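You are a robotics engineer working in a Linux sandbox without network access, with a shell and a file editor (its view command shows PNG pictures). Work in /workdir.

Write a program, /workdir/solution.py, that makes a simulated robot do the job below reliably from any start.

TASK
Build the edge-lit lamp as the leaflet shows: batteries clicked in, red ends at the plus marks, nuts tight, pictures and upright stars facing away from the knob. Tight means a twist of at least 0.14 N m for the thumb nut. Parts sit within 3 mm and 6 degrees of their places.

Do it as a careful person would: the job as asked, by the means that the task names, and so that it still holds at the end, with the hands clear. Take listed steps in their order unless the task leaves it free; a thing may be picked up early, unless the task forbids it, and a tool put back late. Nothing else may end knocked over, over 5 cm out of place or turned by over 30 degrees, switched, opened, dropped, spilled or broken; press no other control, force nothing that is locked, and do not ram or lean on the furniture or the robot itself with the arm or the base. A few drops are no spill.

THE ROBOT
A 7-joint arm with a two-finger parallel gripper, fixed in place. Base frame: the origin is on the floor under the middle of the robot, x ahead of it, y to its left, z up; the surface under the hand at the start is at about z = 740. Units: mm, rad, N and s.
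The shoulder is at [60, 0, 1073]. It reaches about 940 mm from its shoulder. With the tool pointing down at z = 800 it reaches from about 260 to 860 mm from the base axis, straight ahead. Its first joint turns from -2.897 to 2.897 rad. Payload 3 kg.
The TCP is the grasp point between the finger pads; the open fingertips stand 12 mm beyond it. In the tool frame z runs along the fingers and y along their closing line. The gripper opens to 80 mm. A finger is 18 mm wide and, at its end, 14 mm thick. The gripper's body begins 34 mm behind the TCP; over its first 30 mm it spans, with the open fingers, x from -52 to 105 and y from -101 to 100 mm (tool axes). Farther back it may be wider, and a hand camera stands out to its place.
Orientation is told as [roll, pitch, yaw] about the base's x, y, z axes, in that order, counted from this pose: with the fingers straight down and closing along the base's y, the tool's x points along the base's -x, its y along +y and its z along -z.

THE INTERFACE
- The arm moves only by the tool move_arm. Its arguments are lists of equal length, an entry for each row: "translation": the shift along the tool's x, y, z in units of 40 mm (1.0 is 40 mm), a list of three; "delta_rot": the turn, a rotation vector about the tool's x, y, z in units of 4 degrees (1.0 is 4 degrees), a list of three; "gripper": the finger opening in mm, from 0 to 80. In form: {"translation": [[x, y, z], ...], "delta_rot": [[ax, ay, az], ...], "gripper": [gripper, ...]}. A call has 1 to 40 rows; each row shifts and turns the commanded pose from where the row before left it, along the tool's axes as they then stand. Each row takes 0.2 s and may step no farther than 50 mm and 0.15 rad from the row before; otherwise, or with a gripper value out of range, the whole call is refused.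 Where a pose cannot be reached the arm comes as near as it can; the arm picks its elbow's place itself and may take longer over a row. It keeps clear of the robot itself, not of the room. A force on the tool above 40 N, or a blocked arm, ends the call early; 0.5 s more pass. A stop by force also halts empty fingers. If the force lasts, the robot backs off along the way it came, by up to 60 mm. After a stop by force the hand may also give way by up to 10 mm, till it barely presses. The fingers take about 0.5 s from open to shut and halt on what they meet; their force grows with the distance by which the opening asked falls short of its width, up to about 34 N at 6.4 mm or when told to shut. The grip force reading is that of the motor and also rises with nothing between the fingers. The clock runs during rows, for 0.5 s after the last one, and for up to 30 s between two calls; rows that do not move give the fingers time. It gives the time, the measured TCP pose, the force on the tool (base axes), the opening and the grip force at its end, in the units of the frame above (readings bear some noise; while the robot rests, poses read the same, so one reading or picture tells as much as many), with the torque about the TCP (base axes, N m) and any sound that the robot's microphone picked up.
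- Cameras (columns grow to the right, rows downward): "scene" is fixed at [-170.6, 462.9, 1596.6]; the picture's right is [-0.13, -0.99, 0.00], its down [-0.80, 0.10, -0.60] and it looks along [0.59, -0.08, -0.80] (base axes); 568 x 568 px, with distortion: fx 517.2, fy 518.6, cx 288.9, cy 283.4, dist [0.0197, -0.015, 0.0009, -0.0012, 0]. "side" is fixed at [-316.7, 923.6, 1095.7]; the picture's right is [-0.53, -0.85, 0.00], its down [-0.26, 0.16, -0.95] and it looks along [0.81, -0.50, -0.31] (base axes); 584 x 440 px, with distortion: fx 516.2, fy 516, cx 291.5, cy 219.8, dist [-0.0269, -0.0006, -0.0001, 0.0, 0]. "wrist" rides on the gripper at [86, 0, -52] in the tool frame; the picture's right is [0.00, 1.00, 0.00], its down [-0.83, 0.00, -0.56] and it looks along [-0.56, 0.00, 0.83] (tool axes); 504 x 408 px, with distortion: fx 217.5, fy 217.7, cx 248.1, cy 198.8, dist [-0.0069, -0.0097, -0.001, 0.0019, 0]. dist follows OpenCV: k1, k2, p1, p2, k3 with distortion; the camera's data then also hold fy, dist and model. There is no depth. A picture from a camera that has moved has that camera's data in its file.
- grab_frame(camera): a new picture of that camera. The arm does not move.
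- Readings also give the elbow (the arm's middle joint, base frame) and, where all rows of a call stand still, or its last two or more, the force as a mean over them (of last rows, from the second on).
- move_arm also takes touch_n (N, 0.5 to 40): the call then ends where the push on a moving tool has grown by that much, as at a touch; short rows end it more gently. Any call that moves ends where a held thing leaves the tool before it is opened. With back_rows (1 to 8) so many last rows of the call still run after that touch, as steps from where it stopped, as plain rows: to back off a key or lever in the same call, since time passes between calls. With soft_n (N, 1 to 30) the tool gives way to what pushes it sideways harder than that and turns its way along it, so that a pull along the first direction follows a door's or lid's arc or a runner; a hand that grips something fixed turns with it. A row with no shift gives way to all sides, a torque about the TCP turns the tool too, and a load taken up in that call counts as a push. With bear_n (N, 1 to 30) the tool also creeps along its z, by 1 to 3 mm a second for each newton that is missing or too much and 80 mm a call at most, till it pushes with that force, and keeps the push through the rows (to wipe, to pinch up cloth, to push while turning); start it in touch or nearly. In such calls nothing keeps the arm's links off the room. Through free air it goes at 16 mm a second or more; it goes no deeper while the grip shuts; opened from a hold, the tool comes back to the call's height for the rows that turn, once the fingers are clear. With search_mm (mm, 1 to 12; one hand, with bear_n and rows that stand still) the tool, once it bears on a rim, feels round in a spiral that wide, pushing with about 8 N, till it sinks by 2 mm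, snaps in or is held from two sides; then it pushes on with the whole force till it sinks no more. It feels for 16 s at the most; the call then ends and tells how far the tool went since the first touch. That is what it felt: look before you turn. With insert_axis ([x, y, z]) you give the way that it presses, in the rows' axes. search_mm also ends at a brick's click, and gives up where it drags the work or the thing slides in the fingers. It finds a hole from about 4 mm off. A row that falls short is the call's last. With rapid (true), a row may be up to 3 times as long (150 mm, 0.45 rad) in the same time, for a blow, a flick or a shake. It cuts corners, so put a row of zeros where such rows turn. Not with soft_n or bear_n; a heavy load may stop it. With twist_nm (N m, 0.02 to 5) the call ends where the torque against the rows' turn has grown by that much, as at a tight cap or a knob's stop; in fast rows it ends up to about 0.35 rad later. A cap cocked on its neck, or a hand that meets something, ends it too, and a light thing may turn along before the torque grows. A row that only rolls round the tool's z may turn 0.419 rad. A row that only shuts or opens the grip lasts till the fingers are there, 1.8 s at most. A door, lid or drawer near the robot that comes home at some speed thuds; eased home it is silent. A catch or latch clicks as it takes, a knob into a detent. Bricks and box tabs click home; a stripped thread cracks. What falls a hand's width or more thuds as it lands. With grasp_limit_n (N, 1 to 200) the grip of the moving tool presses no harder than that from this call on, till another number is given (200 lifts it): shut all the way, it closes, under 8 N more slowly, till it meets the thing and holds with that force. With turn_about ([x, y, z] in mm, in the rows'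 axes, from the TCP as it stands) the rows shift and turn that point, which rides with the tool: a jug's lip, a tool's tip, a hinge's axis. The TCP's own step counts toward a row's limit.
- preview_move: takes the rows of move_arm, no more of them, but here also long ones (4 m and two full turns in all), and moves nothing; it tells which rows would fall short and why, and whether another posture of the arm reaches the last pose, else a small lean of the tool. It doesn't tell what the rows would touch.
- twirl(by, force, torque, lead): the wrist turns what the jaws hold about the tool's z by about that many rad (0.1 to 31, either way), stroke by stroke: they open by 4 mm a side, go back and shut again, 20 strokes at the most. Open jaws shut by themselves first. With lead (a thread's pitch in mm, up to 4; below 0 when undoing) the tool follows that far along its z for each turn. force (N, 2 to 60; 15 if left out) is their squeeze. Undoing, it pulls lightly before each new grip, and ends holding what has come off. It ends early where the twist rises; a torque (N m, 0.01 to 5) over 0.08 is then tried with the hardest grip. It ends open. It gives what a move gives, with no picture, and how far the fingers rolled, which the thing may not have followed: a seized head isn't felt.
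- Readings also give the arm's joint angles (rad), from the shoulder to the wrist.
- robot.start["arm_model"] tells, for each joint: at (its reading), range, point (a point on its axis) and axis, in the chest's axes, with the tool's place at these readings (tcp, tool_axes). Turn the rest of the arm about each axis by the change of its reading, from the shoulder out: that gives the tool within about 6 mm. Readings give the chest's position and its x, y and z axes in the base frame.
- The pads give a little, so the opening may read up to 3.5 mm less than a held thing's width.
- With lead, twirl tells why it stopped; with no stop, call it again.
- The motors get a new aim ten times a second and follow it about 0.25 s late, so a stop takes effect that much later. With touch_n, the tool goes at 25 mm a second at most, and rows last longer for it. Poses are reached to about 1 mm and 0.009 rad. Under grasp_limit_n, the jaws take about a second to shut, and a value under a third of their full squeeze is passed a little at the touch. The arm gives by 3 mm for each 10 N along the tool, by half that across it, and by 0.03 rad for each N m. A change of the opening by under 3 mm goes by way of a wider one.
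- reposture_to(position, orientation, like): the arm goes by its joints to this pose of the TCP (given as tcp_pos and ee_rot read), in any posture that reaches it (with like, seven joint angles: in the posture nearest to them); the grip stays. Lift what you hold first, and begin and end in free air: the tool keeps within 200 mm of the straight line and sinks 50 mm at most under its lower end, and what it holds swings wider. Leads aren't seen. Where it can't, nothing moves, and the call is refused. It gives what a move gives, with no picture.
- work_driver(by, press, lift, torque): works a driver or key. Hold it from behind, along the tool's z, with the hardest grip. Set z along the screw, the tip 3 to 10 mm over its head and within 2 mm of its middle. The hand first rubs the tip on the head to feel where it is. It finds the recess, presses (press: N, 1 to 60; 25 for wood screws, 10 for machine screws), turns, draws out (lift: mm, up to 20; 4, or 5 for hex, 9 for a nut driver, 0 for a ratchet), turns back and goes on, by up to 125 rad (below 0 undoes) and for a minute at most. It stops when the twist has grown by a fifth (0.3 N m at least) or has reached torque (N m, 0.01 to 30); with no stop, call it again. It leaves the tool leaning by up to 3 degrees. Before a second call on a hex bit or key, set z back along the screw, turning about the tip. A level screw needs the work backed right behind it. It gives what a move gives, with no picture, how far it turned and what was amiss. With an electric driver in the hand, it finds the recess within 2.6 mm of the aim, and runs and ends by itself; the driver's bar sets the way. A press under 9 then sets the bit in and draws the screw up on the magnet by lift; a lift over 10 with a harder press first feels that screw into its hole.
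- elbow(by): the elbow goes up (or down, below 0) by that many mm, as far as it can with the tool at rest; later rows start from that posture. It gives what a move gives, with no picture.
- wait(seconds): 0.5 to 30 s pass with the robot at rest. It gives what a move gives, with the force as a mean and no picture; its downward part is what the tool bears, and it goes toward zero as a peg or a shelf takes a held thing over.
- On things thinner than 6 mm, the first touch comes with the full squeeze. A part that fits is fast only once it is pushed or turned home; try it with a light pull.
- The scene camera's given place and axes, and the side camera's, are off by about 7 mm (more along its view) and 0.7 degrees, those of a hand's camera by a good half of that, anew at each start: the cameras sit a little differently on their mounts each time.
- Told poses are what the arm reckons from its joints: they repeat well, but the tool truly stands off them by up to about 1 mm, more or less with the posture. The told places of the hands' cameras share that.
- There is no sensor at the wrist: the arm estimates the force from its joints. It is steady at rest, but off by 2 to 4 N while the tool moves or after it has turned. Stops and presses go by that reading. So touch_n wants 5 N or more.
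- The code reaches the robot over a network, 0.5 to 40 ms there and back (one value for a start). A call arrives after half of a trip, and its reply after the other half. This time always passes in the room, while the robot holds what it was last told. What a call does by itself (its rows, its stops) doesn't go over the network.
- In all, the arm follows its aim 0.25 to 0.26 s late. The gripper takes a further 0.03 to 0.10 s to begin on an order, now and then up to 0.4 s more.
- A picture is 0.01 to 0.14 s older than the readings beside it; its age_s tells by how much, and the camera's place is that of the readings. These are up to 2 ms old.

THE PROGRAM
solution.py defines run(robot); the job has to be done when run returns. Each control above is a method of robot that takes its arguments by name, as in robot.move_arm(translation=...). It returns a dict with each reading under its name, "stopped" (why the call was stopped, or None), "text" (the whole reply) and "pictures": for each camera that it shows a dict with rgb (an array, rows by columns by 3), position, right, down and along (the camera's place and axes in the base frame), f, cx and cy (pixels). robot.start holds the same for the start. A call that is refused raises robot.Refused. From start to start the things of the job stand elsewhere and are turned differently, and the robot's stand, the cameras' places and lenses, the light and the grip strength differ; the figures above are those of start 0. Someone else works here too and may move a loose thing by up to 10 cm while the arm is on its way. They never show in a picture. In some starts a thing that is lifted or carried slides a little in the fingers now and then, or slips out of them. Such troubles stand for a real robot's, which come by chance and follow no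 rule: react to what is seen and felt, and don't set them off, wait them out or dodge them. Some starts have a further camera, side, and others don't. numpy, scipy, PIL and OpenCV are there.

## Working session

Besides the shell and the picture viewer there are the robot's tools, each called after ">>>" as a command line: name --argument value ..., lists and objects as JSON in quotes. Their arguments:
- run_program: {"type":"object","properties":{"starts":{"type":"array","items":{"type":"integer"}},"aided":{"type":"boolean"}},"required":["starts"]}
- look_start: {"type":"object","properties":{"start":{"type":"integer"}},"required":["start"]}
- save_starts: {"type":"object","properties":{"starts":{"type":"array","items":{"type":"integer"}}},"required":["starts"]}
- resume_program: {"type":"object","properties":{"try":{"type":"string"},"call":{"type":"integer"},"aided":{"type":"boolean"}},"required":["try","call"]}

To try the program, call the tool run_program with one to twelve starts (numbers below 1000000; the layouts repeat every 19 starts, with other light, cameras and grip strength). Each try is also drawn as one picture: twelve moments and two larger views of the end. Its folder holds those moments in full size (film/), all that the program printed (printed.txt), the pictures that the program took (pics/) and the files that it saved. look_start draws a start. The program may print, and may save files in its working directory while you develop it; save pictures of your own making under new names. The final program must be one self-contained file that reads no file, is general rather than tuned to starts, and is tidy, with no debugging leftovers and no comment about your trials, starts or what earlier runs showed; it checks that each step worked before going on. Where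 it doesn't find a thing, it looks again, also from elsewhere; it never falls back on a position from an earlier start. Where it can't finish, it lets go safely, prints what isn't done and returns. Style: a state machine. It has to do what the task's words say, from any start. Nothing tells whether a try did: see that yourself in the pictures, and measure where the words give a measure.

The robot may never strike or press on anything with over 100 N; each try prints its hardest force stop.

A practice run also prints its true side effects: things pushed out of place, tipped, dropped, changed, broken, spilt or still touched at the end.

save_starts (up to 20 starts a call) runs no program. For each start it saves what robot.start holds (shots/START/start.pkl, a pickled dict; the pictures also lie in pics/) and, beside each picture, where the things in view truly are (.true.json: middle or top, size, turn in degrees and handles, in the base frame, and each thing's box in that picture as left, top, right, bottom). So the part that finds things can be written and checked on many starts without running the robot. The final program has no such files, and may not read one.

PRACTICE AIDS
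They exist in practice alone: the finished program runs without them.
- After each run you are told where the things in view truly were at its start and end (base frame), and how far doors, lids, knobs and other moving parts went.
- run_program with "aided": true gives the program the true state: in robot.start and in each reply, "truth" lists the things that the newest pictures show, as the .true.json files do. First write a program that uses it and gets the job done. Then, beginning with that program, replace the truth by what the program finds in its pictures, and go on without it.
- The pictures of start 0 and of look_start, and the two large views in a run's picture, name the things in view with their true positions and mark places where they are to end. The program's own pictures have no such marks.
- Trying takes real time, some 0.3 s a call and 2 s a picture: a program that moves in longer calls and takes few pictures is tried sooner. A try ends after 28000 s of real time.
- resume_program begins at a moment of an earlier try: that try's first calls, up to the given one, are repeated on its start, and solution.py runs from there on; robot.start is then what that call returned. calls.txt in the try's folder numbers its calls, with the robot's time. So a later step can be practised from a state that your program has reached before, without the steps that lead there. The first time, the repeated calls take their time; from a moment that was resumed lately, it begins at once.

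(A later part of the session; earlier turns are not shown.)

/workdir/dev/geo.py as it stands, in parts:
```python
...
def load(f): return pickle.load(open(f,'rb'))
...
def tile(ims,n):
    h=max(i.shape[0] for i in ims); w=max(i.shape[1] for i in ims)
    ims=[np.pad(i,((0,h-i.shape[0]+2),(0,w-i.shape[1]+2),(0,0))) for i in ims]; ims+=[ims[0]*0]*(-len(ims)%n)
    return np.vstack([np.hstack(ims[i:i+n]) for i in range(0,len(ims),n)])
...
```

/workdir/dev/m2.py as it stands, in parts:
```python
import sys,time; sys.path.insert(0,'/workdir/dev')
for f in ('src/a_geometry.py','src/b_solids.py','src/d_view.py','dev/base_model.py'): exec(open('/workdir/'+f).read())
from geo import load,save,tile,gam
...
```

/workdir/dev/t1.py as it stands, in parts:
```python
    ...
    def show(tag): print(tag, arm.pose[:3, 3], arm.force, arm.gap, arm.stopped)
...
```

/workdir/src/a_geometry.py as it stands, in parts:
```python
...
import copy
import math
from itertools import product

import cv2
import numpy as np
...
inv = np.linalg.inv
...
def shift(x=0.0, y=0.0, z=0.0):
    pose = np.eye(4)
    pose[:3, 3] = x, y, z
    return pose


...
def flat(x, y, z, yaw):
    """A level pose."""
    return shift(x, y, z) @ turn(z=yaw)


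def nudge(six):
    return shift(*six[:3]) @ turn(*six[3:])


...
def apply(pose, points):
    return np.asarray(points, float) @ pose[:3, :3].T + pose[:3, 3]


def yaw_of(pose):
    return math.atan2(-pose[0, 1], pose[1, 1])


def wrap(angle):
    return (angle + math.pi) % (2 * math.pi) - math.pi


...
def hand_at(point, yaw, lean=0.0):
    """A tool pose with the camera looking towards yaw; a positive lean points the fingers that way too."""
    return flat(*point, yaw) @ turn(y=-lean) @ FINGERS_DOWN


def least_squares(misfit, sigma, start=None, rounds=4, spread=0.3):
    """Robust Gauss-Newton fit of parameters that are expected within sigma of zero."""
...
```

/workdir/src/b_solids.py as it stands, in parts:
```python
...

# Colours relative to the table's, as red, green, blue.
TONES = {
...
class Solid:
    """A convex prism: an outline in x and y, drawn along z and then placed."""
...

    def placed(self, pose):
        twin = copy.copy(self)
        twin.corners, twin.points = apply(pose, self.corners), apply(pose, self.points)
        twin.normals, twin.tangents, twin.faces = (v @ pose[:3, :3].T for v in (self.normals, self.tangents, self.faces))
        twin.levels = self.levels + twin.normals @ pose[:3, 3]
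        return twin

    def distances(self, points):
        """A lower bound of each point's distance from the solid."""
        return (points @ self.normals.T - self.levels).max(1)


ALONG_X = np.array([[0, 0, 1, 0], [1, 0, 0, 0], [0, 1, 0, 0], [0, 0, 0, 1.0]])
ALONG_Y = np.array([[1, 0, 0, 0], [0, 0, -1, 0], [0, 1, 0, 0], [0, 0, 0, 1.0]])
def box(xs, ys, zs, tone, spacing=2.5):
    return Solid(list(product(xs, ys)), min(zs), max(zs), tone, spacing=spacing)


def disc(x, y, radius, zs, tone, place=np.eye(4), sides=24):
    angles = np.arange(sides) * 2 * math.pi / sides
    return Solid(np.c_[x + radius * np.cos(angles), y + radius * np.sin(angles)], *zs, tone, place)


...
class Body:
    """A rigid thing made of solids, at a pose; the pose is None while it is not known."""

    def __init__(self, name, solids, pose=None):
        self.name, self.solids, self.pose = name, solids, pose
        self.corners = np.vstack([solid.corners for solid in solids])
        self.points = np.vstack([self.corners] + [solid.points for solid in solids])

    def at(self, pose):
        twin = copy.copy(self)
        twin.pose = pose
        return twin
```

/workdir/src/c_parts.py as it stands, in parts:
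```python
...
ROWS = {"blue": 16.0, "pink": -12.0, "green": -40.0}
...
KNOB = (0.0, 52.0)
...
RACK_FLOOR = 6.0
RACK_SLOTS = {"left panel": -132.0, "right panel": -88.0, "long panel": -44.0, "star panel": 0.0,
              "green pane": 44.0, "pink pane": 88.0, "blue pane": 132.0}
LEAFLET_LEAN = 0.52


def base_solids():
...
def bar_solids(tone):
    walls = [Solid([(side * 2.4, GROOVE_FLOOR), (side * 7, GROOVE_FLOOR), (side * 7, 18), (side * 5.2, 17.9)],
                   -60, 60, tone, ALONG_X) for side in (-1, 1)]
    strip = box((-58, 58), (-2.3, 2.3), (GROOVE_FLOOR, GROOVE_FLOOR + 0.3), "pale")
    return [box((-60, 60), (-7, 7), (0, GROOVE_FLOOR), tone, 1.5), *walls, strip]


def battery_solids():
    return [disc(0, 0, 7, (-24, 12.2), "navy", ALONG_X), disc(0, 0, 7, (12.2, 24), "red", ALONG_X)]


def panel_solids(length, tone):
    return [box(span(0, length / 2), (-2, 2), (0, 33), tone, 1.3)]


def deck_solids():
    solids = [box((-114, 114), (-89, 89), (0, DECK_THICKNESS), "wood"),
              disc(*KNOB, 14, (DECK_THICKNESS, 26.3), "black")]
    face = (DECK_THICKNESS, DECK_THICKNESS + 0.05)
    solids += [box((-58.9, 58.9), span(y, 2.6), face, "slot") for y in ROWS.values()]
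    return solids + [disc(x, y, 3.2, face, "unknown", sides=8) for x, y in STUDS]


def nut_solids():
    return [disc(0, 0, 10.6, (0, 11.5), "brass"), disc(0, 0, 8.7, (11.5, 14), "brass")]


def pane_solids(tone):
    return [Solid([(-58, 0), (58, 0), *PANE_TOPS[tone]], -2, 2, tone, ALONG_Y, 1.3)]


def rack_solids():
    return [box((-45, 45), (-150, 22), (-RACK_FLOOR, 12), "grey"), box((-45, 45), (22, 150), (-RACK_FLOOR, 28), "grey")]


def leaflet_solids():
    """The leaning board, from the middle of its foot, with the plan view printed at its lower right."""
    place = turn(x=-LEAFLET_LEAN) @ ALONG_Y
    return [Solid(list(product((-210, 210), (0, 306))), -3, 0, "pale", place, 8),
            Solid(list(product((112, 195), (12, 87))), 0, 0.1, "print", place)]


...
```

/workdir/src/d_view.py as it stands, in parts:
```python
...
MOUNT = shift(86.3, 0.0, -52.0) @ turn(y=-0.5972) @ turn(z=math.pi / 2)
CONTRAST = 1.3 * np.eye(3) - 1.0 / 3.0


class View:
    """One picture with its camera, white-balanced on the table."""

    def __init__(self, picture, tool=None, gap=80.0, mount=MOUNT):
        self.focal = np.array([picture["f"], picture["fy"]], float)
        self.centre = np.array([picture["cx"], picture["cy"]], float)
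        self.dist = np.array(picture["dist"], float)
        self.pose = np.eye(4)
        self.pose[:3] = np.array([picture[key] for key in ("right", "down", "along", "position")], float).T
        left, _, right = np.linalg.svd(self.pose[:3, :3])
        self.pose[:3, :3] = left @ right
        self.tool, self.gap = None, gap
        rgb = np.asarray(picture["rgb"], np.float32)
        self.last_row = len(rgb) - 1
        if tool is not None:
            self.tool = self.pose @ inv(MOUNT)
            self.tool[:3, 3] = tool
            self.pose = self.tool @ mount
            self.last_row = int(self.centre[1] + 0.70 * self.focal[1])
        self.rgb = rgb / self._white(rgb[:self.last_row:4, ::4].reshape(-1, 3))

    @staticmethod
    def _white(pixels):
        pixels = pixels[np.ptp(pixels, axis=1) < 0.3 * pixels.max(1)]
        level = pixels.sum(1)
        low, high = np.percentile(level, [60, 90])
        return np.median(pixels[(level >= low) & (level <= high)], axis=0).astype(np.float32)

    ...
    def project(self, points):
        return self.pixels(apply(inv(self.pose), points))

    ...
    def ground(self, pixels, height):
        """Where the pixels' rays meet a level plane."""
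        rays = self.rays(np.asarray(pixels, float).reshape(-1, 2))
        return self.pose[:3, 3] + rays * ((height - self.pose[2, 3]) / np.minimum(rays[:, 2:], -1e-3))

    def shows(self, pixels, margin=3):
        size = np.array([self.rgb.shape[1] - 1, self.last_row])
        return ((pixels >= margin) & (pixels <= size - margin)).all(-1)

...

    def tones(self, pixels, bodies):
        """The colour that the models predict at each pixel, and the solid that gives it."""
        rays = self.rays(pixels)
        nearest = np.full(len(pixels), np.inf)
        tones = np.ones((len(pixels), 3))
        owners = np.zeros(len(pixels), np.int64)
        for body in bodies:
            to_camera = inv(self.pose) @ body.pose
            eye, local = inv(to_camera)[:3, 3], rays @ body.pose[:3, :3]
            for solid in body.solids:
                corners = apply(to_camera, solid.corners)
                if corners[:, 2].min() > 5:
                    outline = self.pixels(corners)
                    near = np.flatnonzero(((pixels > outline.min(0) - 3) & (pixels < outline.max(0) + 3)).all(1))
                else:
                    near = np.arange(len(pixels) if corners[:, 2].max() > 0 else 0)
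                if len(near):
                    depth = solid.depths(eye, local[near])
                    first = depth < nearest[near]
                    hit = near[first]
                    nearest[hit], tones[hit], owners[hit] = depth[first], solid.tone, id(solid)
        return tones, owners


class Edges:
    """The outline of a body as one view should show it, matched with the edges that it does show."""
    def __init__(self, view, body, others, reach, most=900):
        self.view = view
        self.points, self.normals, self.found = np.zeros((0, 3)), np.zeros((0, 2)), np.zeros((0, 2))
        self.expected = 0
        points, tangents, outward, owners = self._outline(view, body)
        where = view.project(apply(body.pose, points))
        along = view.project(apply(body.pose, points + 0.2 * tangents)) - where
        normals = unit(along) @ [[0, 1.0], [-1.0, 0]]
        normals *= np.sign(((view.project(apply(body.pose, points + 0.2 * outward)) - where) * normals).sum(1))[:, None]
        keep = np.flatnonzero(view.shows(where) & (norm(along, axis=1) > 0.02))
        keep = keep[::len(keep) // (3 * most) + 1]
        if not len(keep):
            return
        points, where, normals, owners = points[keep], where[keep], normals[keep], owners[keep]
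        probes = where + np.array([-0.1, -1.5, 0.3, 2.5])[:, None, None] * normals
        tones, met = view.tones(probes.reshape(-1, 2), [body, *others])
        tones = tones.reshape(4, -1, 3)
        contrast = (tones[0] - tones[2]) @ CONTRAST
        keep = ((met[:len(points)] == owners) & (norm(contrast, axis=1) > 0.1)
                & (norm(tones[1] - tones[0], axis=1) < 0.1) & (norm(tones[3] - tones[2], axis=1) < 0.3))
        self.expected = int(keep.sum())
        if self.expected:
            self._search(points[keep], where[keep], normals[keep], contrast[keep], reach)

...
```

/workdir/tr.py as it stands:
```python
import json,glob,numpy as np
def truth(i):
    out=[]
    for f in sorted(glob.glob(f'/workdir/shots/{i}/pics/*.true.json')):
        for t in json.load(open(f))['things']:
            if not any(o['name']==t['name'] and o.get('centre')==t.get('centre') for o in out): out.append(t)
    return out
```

View /workdir/pics/a.png

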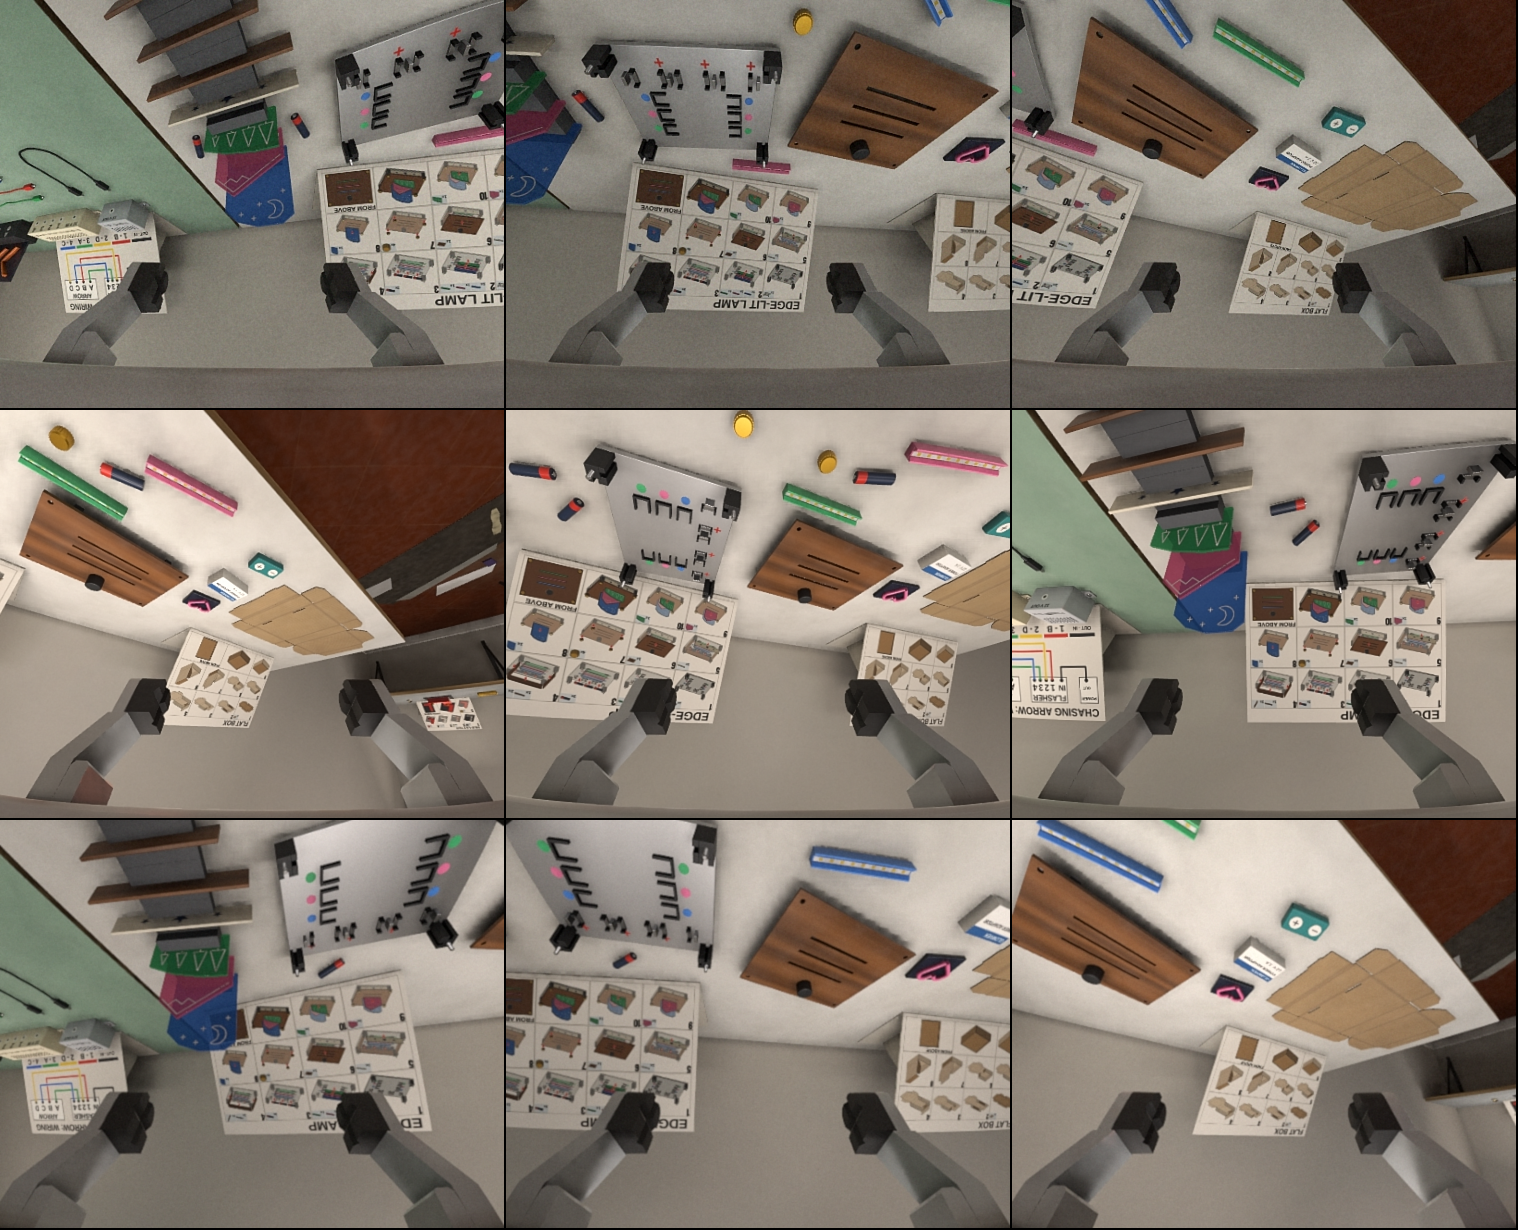

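```bash
cd /workdir
python - <<'E'
import re
p='src/a_geometry.py'; s=open(p).read()
s=s.replace("import math\nfrom itertools import product\n","import math\nfrom functools import lru_cache\nfrom itertools import product\n")
s=s.replace('''def yaw_of(pose):''','''def lattice(xs, ys, zs):
    return np.array(list(product(*map(np.atleast_1d, (xs, ys, zs)))), float).reshape(-1, 3)


def yaw_of(pose):''')
open(p,'w').write(s)
p='src/b_solids.py'; s=open(p).read()
s=s.replace('''    def placed(self, pose):''','''    def top(self):
        """Points all over a wide, level top face."""
        low, high = self.corners.min(0), self.corners.max(0)
        points = lattice(np.arange(low[0] + 8, high[0] - 6, 8), np.arange(low[1] + 8, high[1] - 6, 8), high[2])
        return points[self.distances(points) < 0.01]

    def placed(self, pose):''')
s=s.replace('''    def __init__(self, name, solids, pose=None):
        self.name, self.solids, self.pose = name, solids, pose
        self.corners = np.vstack([solid.corners for solid in solids])
        self.points = np.vstack([self.corners] + [solid.points for solid in solids])
''','''    def __init__(self, name, solids, pose=None):
        self.name, self.solids, self.pose = name, solids, pose
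        self.corners = np.vstack([solid.corners for solid in solids])
        points = np.vstack([self.corners] + [part for solid in solids for part in (solid.points, solid.top())])
        self.points = points[np.unique(np.floor(points / 3), axis=0, return_index=True)[1]]

    def distance(self, points):
        """How near the points come to the body."""
        local = apply(inv(self.pose), points)
        local = local[((local > self.corners.min(0) - FAR) & (local < self.corners.max(0) + FAR)).all(1)]
        return min(solid.distances(local).min(initial=FAR) for solid in self.solids)
''')
s=s.replace('''# Colours relative''','''FAR = 40.0
# Colours relative''')
open(p,'w').write(s)
p='src/c_parts.py'; s=open(p).read()
i=s.index('def leaflet_solids'); s=s[:i]+'''def mat_solids():
    return [box((-32, 32), (-43, 43), (0, 3.5), "grey")]


@lru_cache(maxsize=None)
def fingers(gap):
    """The two fingers at an opening, in the tool's axes."""
    outlines = (((0, FINGERTIP), (13, FINGERTIP), (14.5, -5), (0, -5)),
                ((8, -5), (14.5, -5), (25, -20), (26, -36), (9, -36)))
    return Body("fingers", [Solid([(side * (gap / 2 + y), z) for y, z in outline], -9.5, 9.5, "unknown", ALONG_X)
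                            for outline in outlines for side in (-1, 1)])


PALM = Body("palm", [
    Solid([(-19, -35), (19, -35), (31, -70), (31, -105), (-31, -105), (-31, -70)], -102, 102, "unknown", ALONG_Y, 4),
    Solid([(96, -44), (114, -62), (92, -88), (30, -95), (30, -82), (74, -60)], -16, 16, "unknown", ALONG_Y, 4),
    box((-53, -25), (-22, 22), (-86, -47), "unknown", 4),
    disc(0, 0, 48, (-260, -105), "unknown", sides=12),
    box((-48, 80), (-48, 88), (-145, -105), "unknown", 8),
])
'''
s=s.replace("LEAFLET_LEAN = 0.52\n","FINGERTIP = 12.0\n")
open(p,'w').write(s)
p='src/d_view.py'; s=open(p).read()
s=s.replace('''        self.tool, self.gap = None, gap
''','''        self.tool, self.hand = None, []
''')
s=s.replace('''            self.pose = self.tool @ mount
''','''            self.pose = self.tool @ mount
            self.hand = [fingers(round(gap)).at(self.tool)]
''')
s=s.replace('''        self.rgb = rgb / self._white(rgb[:self.last_row:4, ::4].reshape(-1, 3))
''','''        self.rgb = rgb / self._white(rgb[:self.last_row:4, ::4].reshape(-1, 3))
        self._likeness = {}
''')
s=s.replace("[body, *others])\n        tones = tones.reshape","[body, *others, *view.hand])\n        tones = tones.reshape")
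s=s.replace('''    def tones(self, pixels, bodies):''','''    def likeness(self, shade):
        """How much each pixel looks like a shade, from 0 to 1."""
        if shade not in self._likeness:
            hue, saturation, value = cv2.split(cv2.cvtColor(cv2.GaussianBlur(self.rgb, (0, 0), 0.6), cv2.COLOR_RGB2HSV))
            middle, half, saturations, values = SHADES[shade]
            inside = [(half - np.abs((hue - middle + 180) % 360 - 180)) / 8,
                      (saturation - saturations[0]) / 0.1, (saturations[1] - saturation) / 0.1,
                      (value - values[0]) / 0.1, (values[1] - value) / 0.1]
            self._likeness[shade] = np.clip(np.min(inside, axis=0) + 0.5, 0, 1)
        return self._likeness[shade]

    def probe(self, shade, points):
        """The likeness at points of the room; a shade may begin with "not "."""
        pixels = self.project(points)
        shown = self.shows(pixels, 0)
        columns, rows = np.moveaxis(np.rint(pixels * shown[..., None]).astype(int), -1, 0)
        found = self.likeness(shade.removeprefix("not "))[rows, columns]
        return np.where(shown, 1 - found if shade.startswith("not ") else found, 0.0)

    def tones(self, pixels, bodies):''')
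s=s.replace('''CONTRAST = 1.3 * np.eye(3) - 1.0 / 3.0
''','''CONTRAST = 1.3 * np.eye(3) - 1.0 / 3.0
# Middle hue and half its range in degrees, range of saturation, range of value.
SHADES = {
    "green": (143, 22, (0.3, 2), (0.2, 9)), "pink": (333, 17, (0.24, 2), (0.3, 9)),
    "blue": (218, 17, (0.4, 2), (0.35, 9)), "red": (0, 14, (0.38, 2), (0.42, 9)),
    "green dot": (146, 35, (0.11, 2), (0.4, 9)), "pink dot": (333, 25, (0.14, 2), (0.45, 9)),
    "blue dot": (218, 25, (0.16, 2), (0.5, 9)), "navy": (226, 35, (0.12, 0.62), (-1, 0.66)),
    "brass": (44, 13, (0.45, 2), (0.4, 9)), "wood": (22, 12, (0.3, 0.72), (0.33, 0.95)),
    "print": (22, 22, (0.2, 2), (-1, 0.85)), "black": (0, 360, (-1, 2), (-1, 0.42)),
    "grey": (0, 360, (-1, 0.27), (0.17, 0.62)), "pale": (0, 360, (-1, 0.17), (0.48, 9)),
    "table": (0, 360, (-1, 0.13), (0.64, 9)),
}
''')
open(p,'w').write(s)
E
cat > src/f_finder.py <<'E'


# ---------------------------------------------------------------------------- finding and measuring

RESTING = np.array([10, 10, 0.7, 0.004, 0.004, 0.15])


def ring(x, y, z, radius, count=8):
    angles = np.arange(count) * 2 * math.pi / count
    return np.c_[x + radius * np.cos(angles), y + radius * np.sin(angles), np.full(count, z)]


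def frame(x, y, z):
    """Points along the four sides of a rectangle."""
    steps = np.array([-0.7, 0, 0.7])
    return np.vstack([lattice((-x, x), steps * y, z), lattice(steps * x, (-y, y), z)])


class Look:
    """How a thing looks from afar: groups of points with the shade that each group should show."""

    def __init__(self, marks, yaws, step=3.0):
        self.marks, self.yaws, self.step = marks, np.asarray(yaws, float), step

    def matches(self, view, height, within, most):
        """The best few level poses at a height, each with a score up to 1."""
        shade, (anchor, *_) = self.marks[0]
        rows, columns = np.nonzero(view.likeness(shade)[:view.last_row] > 0.5)
        seeds = view.ground(np.c_[columns, rows], height + anchor[2])
        seeds = np.unique(np.round(seeds[within(seeds), :2] / self.step), axis=0) * self.step
        seeds = seeds[::len(seeds) // 4000 + 1]
        yaws = np.tile(self.yaws, len(seeds))
        spots = np.repeat(seeds @ [1, 1j], len(self.yaws)) - np.exp(1j * yaws) * complex(*anchor[:2])
        scores = np.ones(len(spots))
        for shade, points in self.marks:
            plan = spots[:, None] + np.exp(1j * yaws)[:, None] * (points[:, :2] @ [1, 1j])
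            heights = np.broadcast_to(height + points[:, 2], plan.shape)
            share = view.probe(shade, np.stack([plan.real, plan.imag, heights], -1)).mean(1)
            keep = share > 0.45
            spots, yaws, scores = spots[keep], yaws[keep], (scores * share ** (1 / len(self.marks)))[keep]
        found = []
        while len(spots) and len(found) < most:
            best = scores.argmax()
            near = np.abs(spots - spots[best]) < 16
            alike = near & (scores > scores[best] - 0.02) & (np.abs(wrap(yaws - yaws[best])) < 0.6)
            spot, yaw = spots[alike].mean(), yaws[best] + wrap(yaws[alike] - yaws[best]).mean()
            found.append((scores[best], flat(spot.real, spot.imag, height, yaw)))
            spots, yaws, scores = spots[~near], yaws[~near], scores[~near]
        return found


def turns(count, whole=2 * math.pi):
    return np.arange(count) * whole / count


def bar_look(tone):
    return Look([(tone, lattice((-55, 55), (-5, 5), 16)), (tone, lattice(np.arange(-44, 45, 11), (-5, 5), 16)),
                 ("not " + tone, lattice((-69, 69), 0, 12)), ("not " + tone, lattice((-40, 0, 40), (-20, 20), 8))],
                turns(48, math.pi))


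def rack_look():
    def slot(name, xs, zs):
        return lattice(xs, RACK_SLOTS[name], zs)

    return Look([
        ("green", slot("green pane", (-50, -20, 20, 50), 50)), ("pink", slot("pink pane", (0, 24, 45), 88)),
        ("blue", slot("blue pane", (-45, -15, 15), (125, 138))),
        ("not green", slot("green pane", (-66, 66), (40, 52))), ("not blue", slot("blue pane", (-66, 66), (105, 115))),
        ("not blue", slot("blue pane", (-30, 0), 162)),
        ("print", np.vstack([slot("left panel", (-62, 0, 62), 26), slot("right panel", (-62, 0, 62), 26),
                             slot("long panel", (-88, 0, 88), 26)])),
    ], turns(90), 4.0)


BASE_LOOK = Look([(tone + " dot", lattice((-74, 74), ROWS[tone], 0)) for tone in ("pink", "green", "blue")]
                 + [("black", lattice((-96, 96), (-74, 74), (15, 30))),
                    ("pale", np.vstack([lattice((-74, 74), (-26, 2), 0), lattice((-92, 92), (-30, 10), 0)]))], turns(120))
DECK_LOOK = Look([("black", np.vstack([(*KNOB, 26), ring(*KNOB, 26, 9, 3)])), ("wood", lattice((-45, 45), 52, 5)),
                  ("wood", frame(106, 81, 5)), ("not wood", frame(122, 97, 5)),
                  ("black", lattice((-45, 0, 45), list(ROWS.values()), 5))], turns(90))
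BATTERY_LOOK = Look([("red", lattice((18, 21), (0, 2), 9)), ("navy", lattice((-20, -12, -4, 5), 0, 9) - (0, 0, 7)),
                     ("not navy", np.vstack([lattice((-12, 0), (-14, 14), 0), (-33, 0, 0)])),
                     ("not red", np.vstack([lattice(18, (-14, 14), 0), (32, 0, 0), (0, 0, 2)]))], turns(36), 2.0)
NUT_LOOK = Look([("brass", np.vstack([(0, 0, 12), ring(0, 0, 12, 7)])), ("not brass", ring(0, 0, 9, 19))], [0], 2.0)
MAT_LOOK = Look([("grey", np.vstack([(0, 0, 3), frame(26, 37, 3)])), ("pale", frame(39, 50, 0))], turns(36, math.pi))


def measure(body, views, others, sigma=RESTING, reaches=(6, 3, 2), pivot=None):
    """Fits a body's pose to the edges in the views; sigma holds about the pivot, by default the body's origin.

    Gives the pose, the share of the outline that was seen where it belongs, and the fit's uncertainty.
    """
    pivot = body.pose if pivot is None else pivot
    rest, change = inv(pivot) @ body.pose, np.zeros(6)
    cameras = [inv(view.pose) @ pivot for view in views]
    for reach in reaches:
        edges = [Edges(view, body.at(pivot @ nudge(change) @ rest), others, reach) for view in views]
        if sum(len(found.points) for found in edges) < 8:
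            return body.pose, 0.0, sigma

        def misfit(six):
            return np.concatenate([found.misfit(camera @ nudge(six) @ rest) for found, camera in zip(edges, cameras)])

        change, doubt = least_squares(misfit, sigma, change)
    share = (np.abs(misfit(change)) < 0.8).sum() / sum(found.expected for found in edges)
    return pivot @ nudge(change) @ rest, share, doubt
E
python - <<'E'
p='/workdir/src/f_finder.py'; s=open(p).read()
s=s.replace('("red", lattice((18, 21), (0, 2), 9)), ("navy", lattice((-20, -12, -4, 5), 0, 9) - (0, 0, 7))','("red", lattice((17, 20), 0, 2)), ("navy", lattice((-20, -12, -4, 5), 0, 2))')
open(p,'w').write(s)
E
cat > dev/f1.py <<'E'
import sys,glob,time; sys.path[:0]=['/workdir','/workdir/dev']
for f in sorted(glob.glob('/workdir/src/[a-f]_*.py')): exec(open(f).read())
from geo import load,save,tile,gam
from tr import truth
def rackbody():
    s=rack_solids()
    for n,y in RACK_SLOTS.items():
        q=pane_solids(n.split()[0]) if 'pane' in n.split() else panel_solids(191 if n[:2] in('lo','st') else 141,'birch' if n[0]=='s' else 'print')
        s+=[x.placed(shift(y=y)) for x in q]
    return Body('rack',s)
K={'lamp base':(BASE_LOOK,Body('b',base_solids()),751,1),'slotted deck':(DECK_LOOK,Body('d',deck_solids()),760,1),'star panel':(rack_look(),rackbody(),746,1),
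   'battery':(BATTERY_LOOK,Body('x',battery_solids()),747,4),'thumb nut':(NUT_LOOK,Body('n',nut_solids()),740,5),'mat':(MAT_LOOK,Body('m',mat_solids()),740,1)}
for t in ROWS: K[t+' light bar']=(bar_look(t),Body(t,bar_solids(t)),740,1)
def view(f):
    c=load(f); return View(c) if 'scene' in f else View(c,c['tcp'],c['gap'])
if __name__=='__main__':
  run=sys.argv[1]; names=sys.argv[2].split(','); kinds=sys.argv[3].split(',')
  for d in sorted(glob.glob(f'/workdir/runs/{run}_start*'),key=lambda d:int(d.split('start')[1])):
    i=int(d.split('start')[1]); T=truth(i%19); V=[view(f'{d}/{n}.pkl') for n in names]; out=[]; t0=time.time()
    for k,(look,body,z,most) in K.items():
        if not any(x in k for x in kinds): continue
        out.append('|'+k[:5])
        for v in V:
            out.append(';')
            for s,p in look.matches(v,z,lambda p:(np.hypot(p[:,0]-60,p[:,1])<960),most+1):
                q,sh,sd=measure(body.at(p),[v],[])
                e=min([np.hypot(*(np.array(t['centre'][:2])-q[:2,3])) for t in T if t['name']==k],default=-1)
                out.append(f'{s*100:.0f}/{sh*100:.0f}/{e:.0f}')
    print(i,' '.join(out),f'{time.time()-t0:.1f}s')
E
python dev/f1.py 006 scene,s0,s1,s2 base,deck,star,mat
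```

```text
0 |lamp  ; ; ; 87/100/4 ; |slott ; 80/1/749 79/1/691 ; ; 95/86/6 70/10/24 ; 94/92/5 81/40/34 |star  ; 99/91/6 91/90/6 ; 88/85/4 ; ; |mat ; 84/32/-1 82/31/-1 ; 85/34/-1 84/34/-1 ; 66/21/-1 66/7/-1 ; 63/30/-1 55/3/-1 2.6s
1 |lamp  ; 85/54/33 ; ; 100/100/5 57/80/5 ; 50/100/5 |slott ; 84/79/23 66/37/22 ; ; 72/77/8 ; 97/96/5 77/49/31 |star  ; ; 97/93/4 85/74/5 ; ; |mat ; 99/76/-1 92/28/-1 ; 82/34/-1 81/34/-1 ; 74/30/-1 74/28/-1 ; 82/37/-1 78/45/-1 2.8s
2 |lamp  ; 100/100/14 57/22/16 ; ; 100/100/7 ; 94/100/7 |slott ; 100/100/10 78/66/6 ; 98/90/6 81/51/23 ; 100/95/7 72/58/24 ; |star  ; 72/83/15 ; ; ; |mat ; 100/78/-1 98/0/-1 ; 72/39/-1 69/36/-1 ; 74/23/-1 71/28/-1 ; 79/11/-1 78/15/-1 2.9s
3 |lamp  ; ; ; 100/100/3 ; 100/100/4 |slott ; 84/1/476 84/9/492 ; 87/88/4 78/12/432 ; 100/92/4 73/91/4 ; |star  ; 100/93/1 91/93/1 ; ; ; 91/91/3 |mat ; 100/79/-1 90/37/-1 ; 63/5/-1 62/30/-1 ; 78/11/-1 77/30/-1 ; 91/25/-1 90/20/-1 3.2s
4 |lamp  ; ; ; 93/100/5 ; |slott ; 67/28/35 60/26/51 ; ; 82/81/4 ; 96/89/5 78/51/32 |star  ; ; ; ; |mat ; 100/75/-1 90/0/-1 ; 83/5/-1 79/25/-1 ; 68/17/-1 66/49/-1 ; 62/6/-1 2.1s
5 |lamp  ; 100/99/9 ; 94/100/10 ; 94/100/11 ; |slott ; 86/90/6 73/90/7 ; ; 100/90/9 74/91/9 ; 90/87/10 77/50/34 |star  ; 97/92/11 89/92/11 ; 94/93/10 ; ; |mat ; 100/78/-1 97/22/-1 ; 83/22/-1 79/23/-1 ; 75/16/-1 73/54/-1 ; 68/34/-1 62/20/-1 2.7s
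6 |lamp  ; 100/100/12 57/20/21 ; ; 100/99/9 ; 50/99/10 |slott ; 86/2/464 84/17/413 ; ; 91/90/8 68/63/16 ; 98/91/8 77/51/23 |star  ; 80/92/11 ; 97/91/9 78/79/9 ; ; |mat ; 100/79/-1 93/10/-1 ; 84/30/-1 80/22/-1 ; 70/17/-1 69/20/-1 ; 74/23/-1 68/8/-1 2.7s
7 |lamp  ; 100/100/2 57/25/11 ; 92/99/9 ; 100/100/9 57/15/15 ; |slott ; 95/100/4 ; ; 99/87/9 77/11/10 ; 98/91/8 82/42/24 |star  ; ; 96/91/9 78/19/33 ; ; |mat ; 100/0/-1 100/0/-1 ; 82/27/-1 81/41/-1 ; 84/19/-1 79/26/-1 ; 63/8/-1 60/9/-1 3.1s
8 |lamp  ; ; ; 100/99/3 ; 100/100/4 57/15/7 |slott ; 84/3/453 84/10/419 ; 98/86/3 81/51/29 ; 100/94/4 71/40/35 ; |star  ; 100/90/6 90/89/6 ; ; ; |mat ; 95/79/-1 87/20/-1 ; 73/32/-1 71/34/-1 ; 83/21/-1 81/15/-1 ; 79/14/-1 76/22/-1 3.3s
9 |lamp  ; ; ; 100/100/2 ; |slott ; 99/78/29 69/1/458 ; ; 93/82/2 78/58/14 ; 98/95/2 82/50/31 |star  ; ; 98/93/3 77/63/1 ; ; |mat ; 87/25/-1 83/55/-1 ; 87/35/-1 85/39/-1 ; 71/22/-1 69/28/-1 ; 71/33/-1 69/11/-1 2.5s
10 |lamp  ; 94/93/1 57/16/10 ; ; 100/100/5 57/20/2 ; |slott ; 98/81/9 78/3/644 ; 98/91/5 78/52/32 ; 93/83/6 70/62/17 ; |star  ; 91/76/4 65/21/51 ; ; ; 98/91/4 90/91/4 |mat ; 82/23/-1 81/22/-1 ; 78/50/-1 73/16/-1 ; 70/35/-1 70/13/-1 ; 81/22/-1 78/27/-1 3.0s
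11 |lamp  ; 95/96/19 62/13/500 ; ; 87/99/2 ; |slott ; 89/83/15 80/0/464 ; ; ; 94/92/2 74/49/28 |star  ; ; ; ; |mat ; 100/79/-1 100/0/-1 ; 83/14/-1 81/12/-1 ; 72/24/-1 69/31/-1 ; 72/19/-1 68/19/-1 2.4s
```

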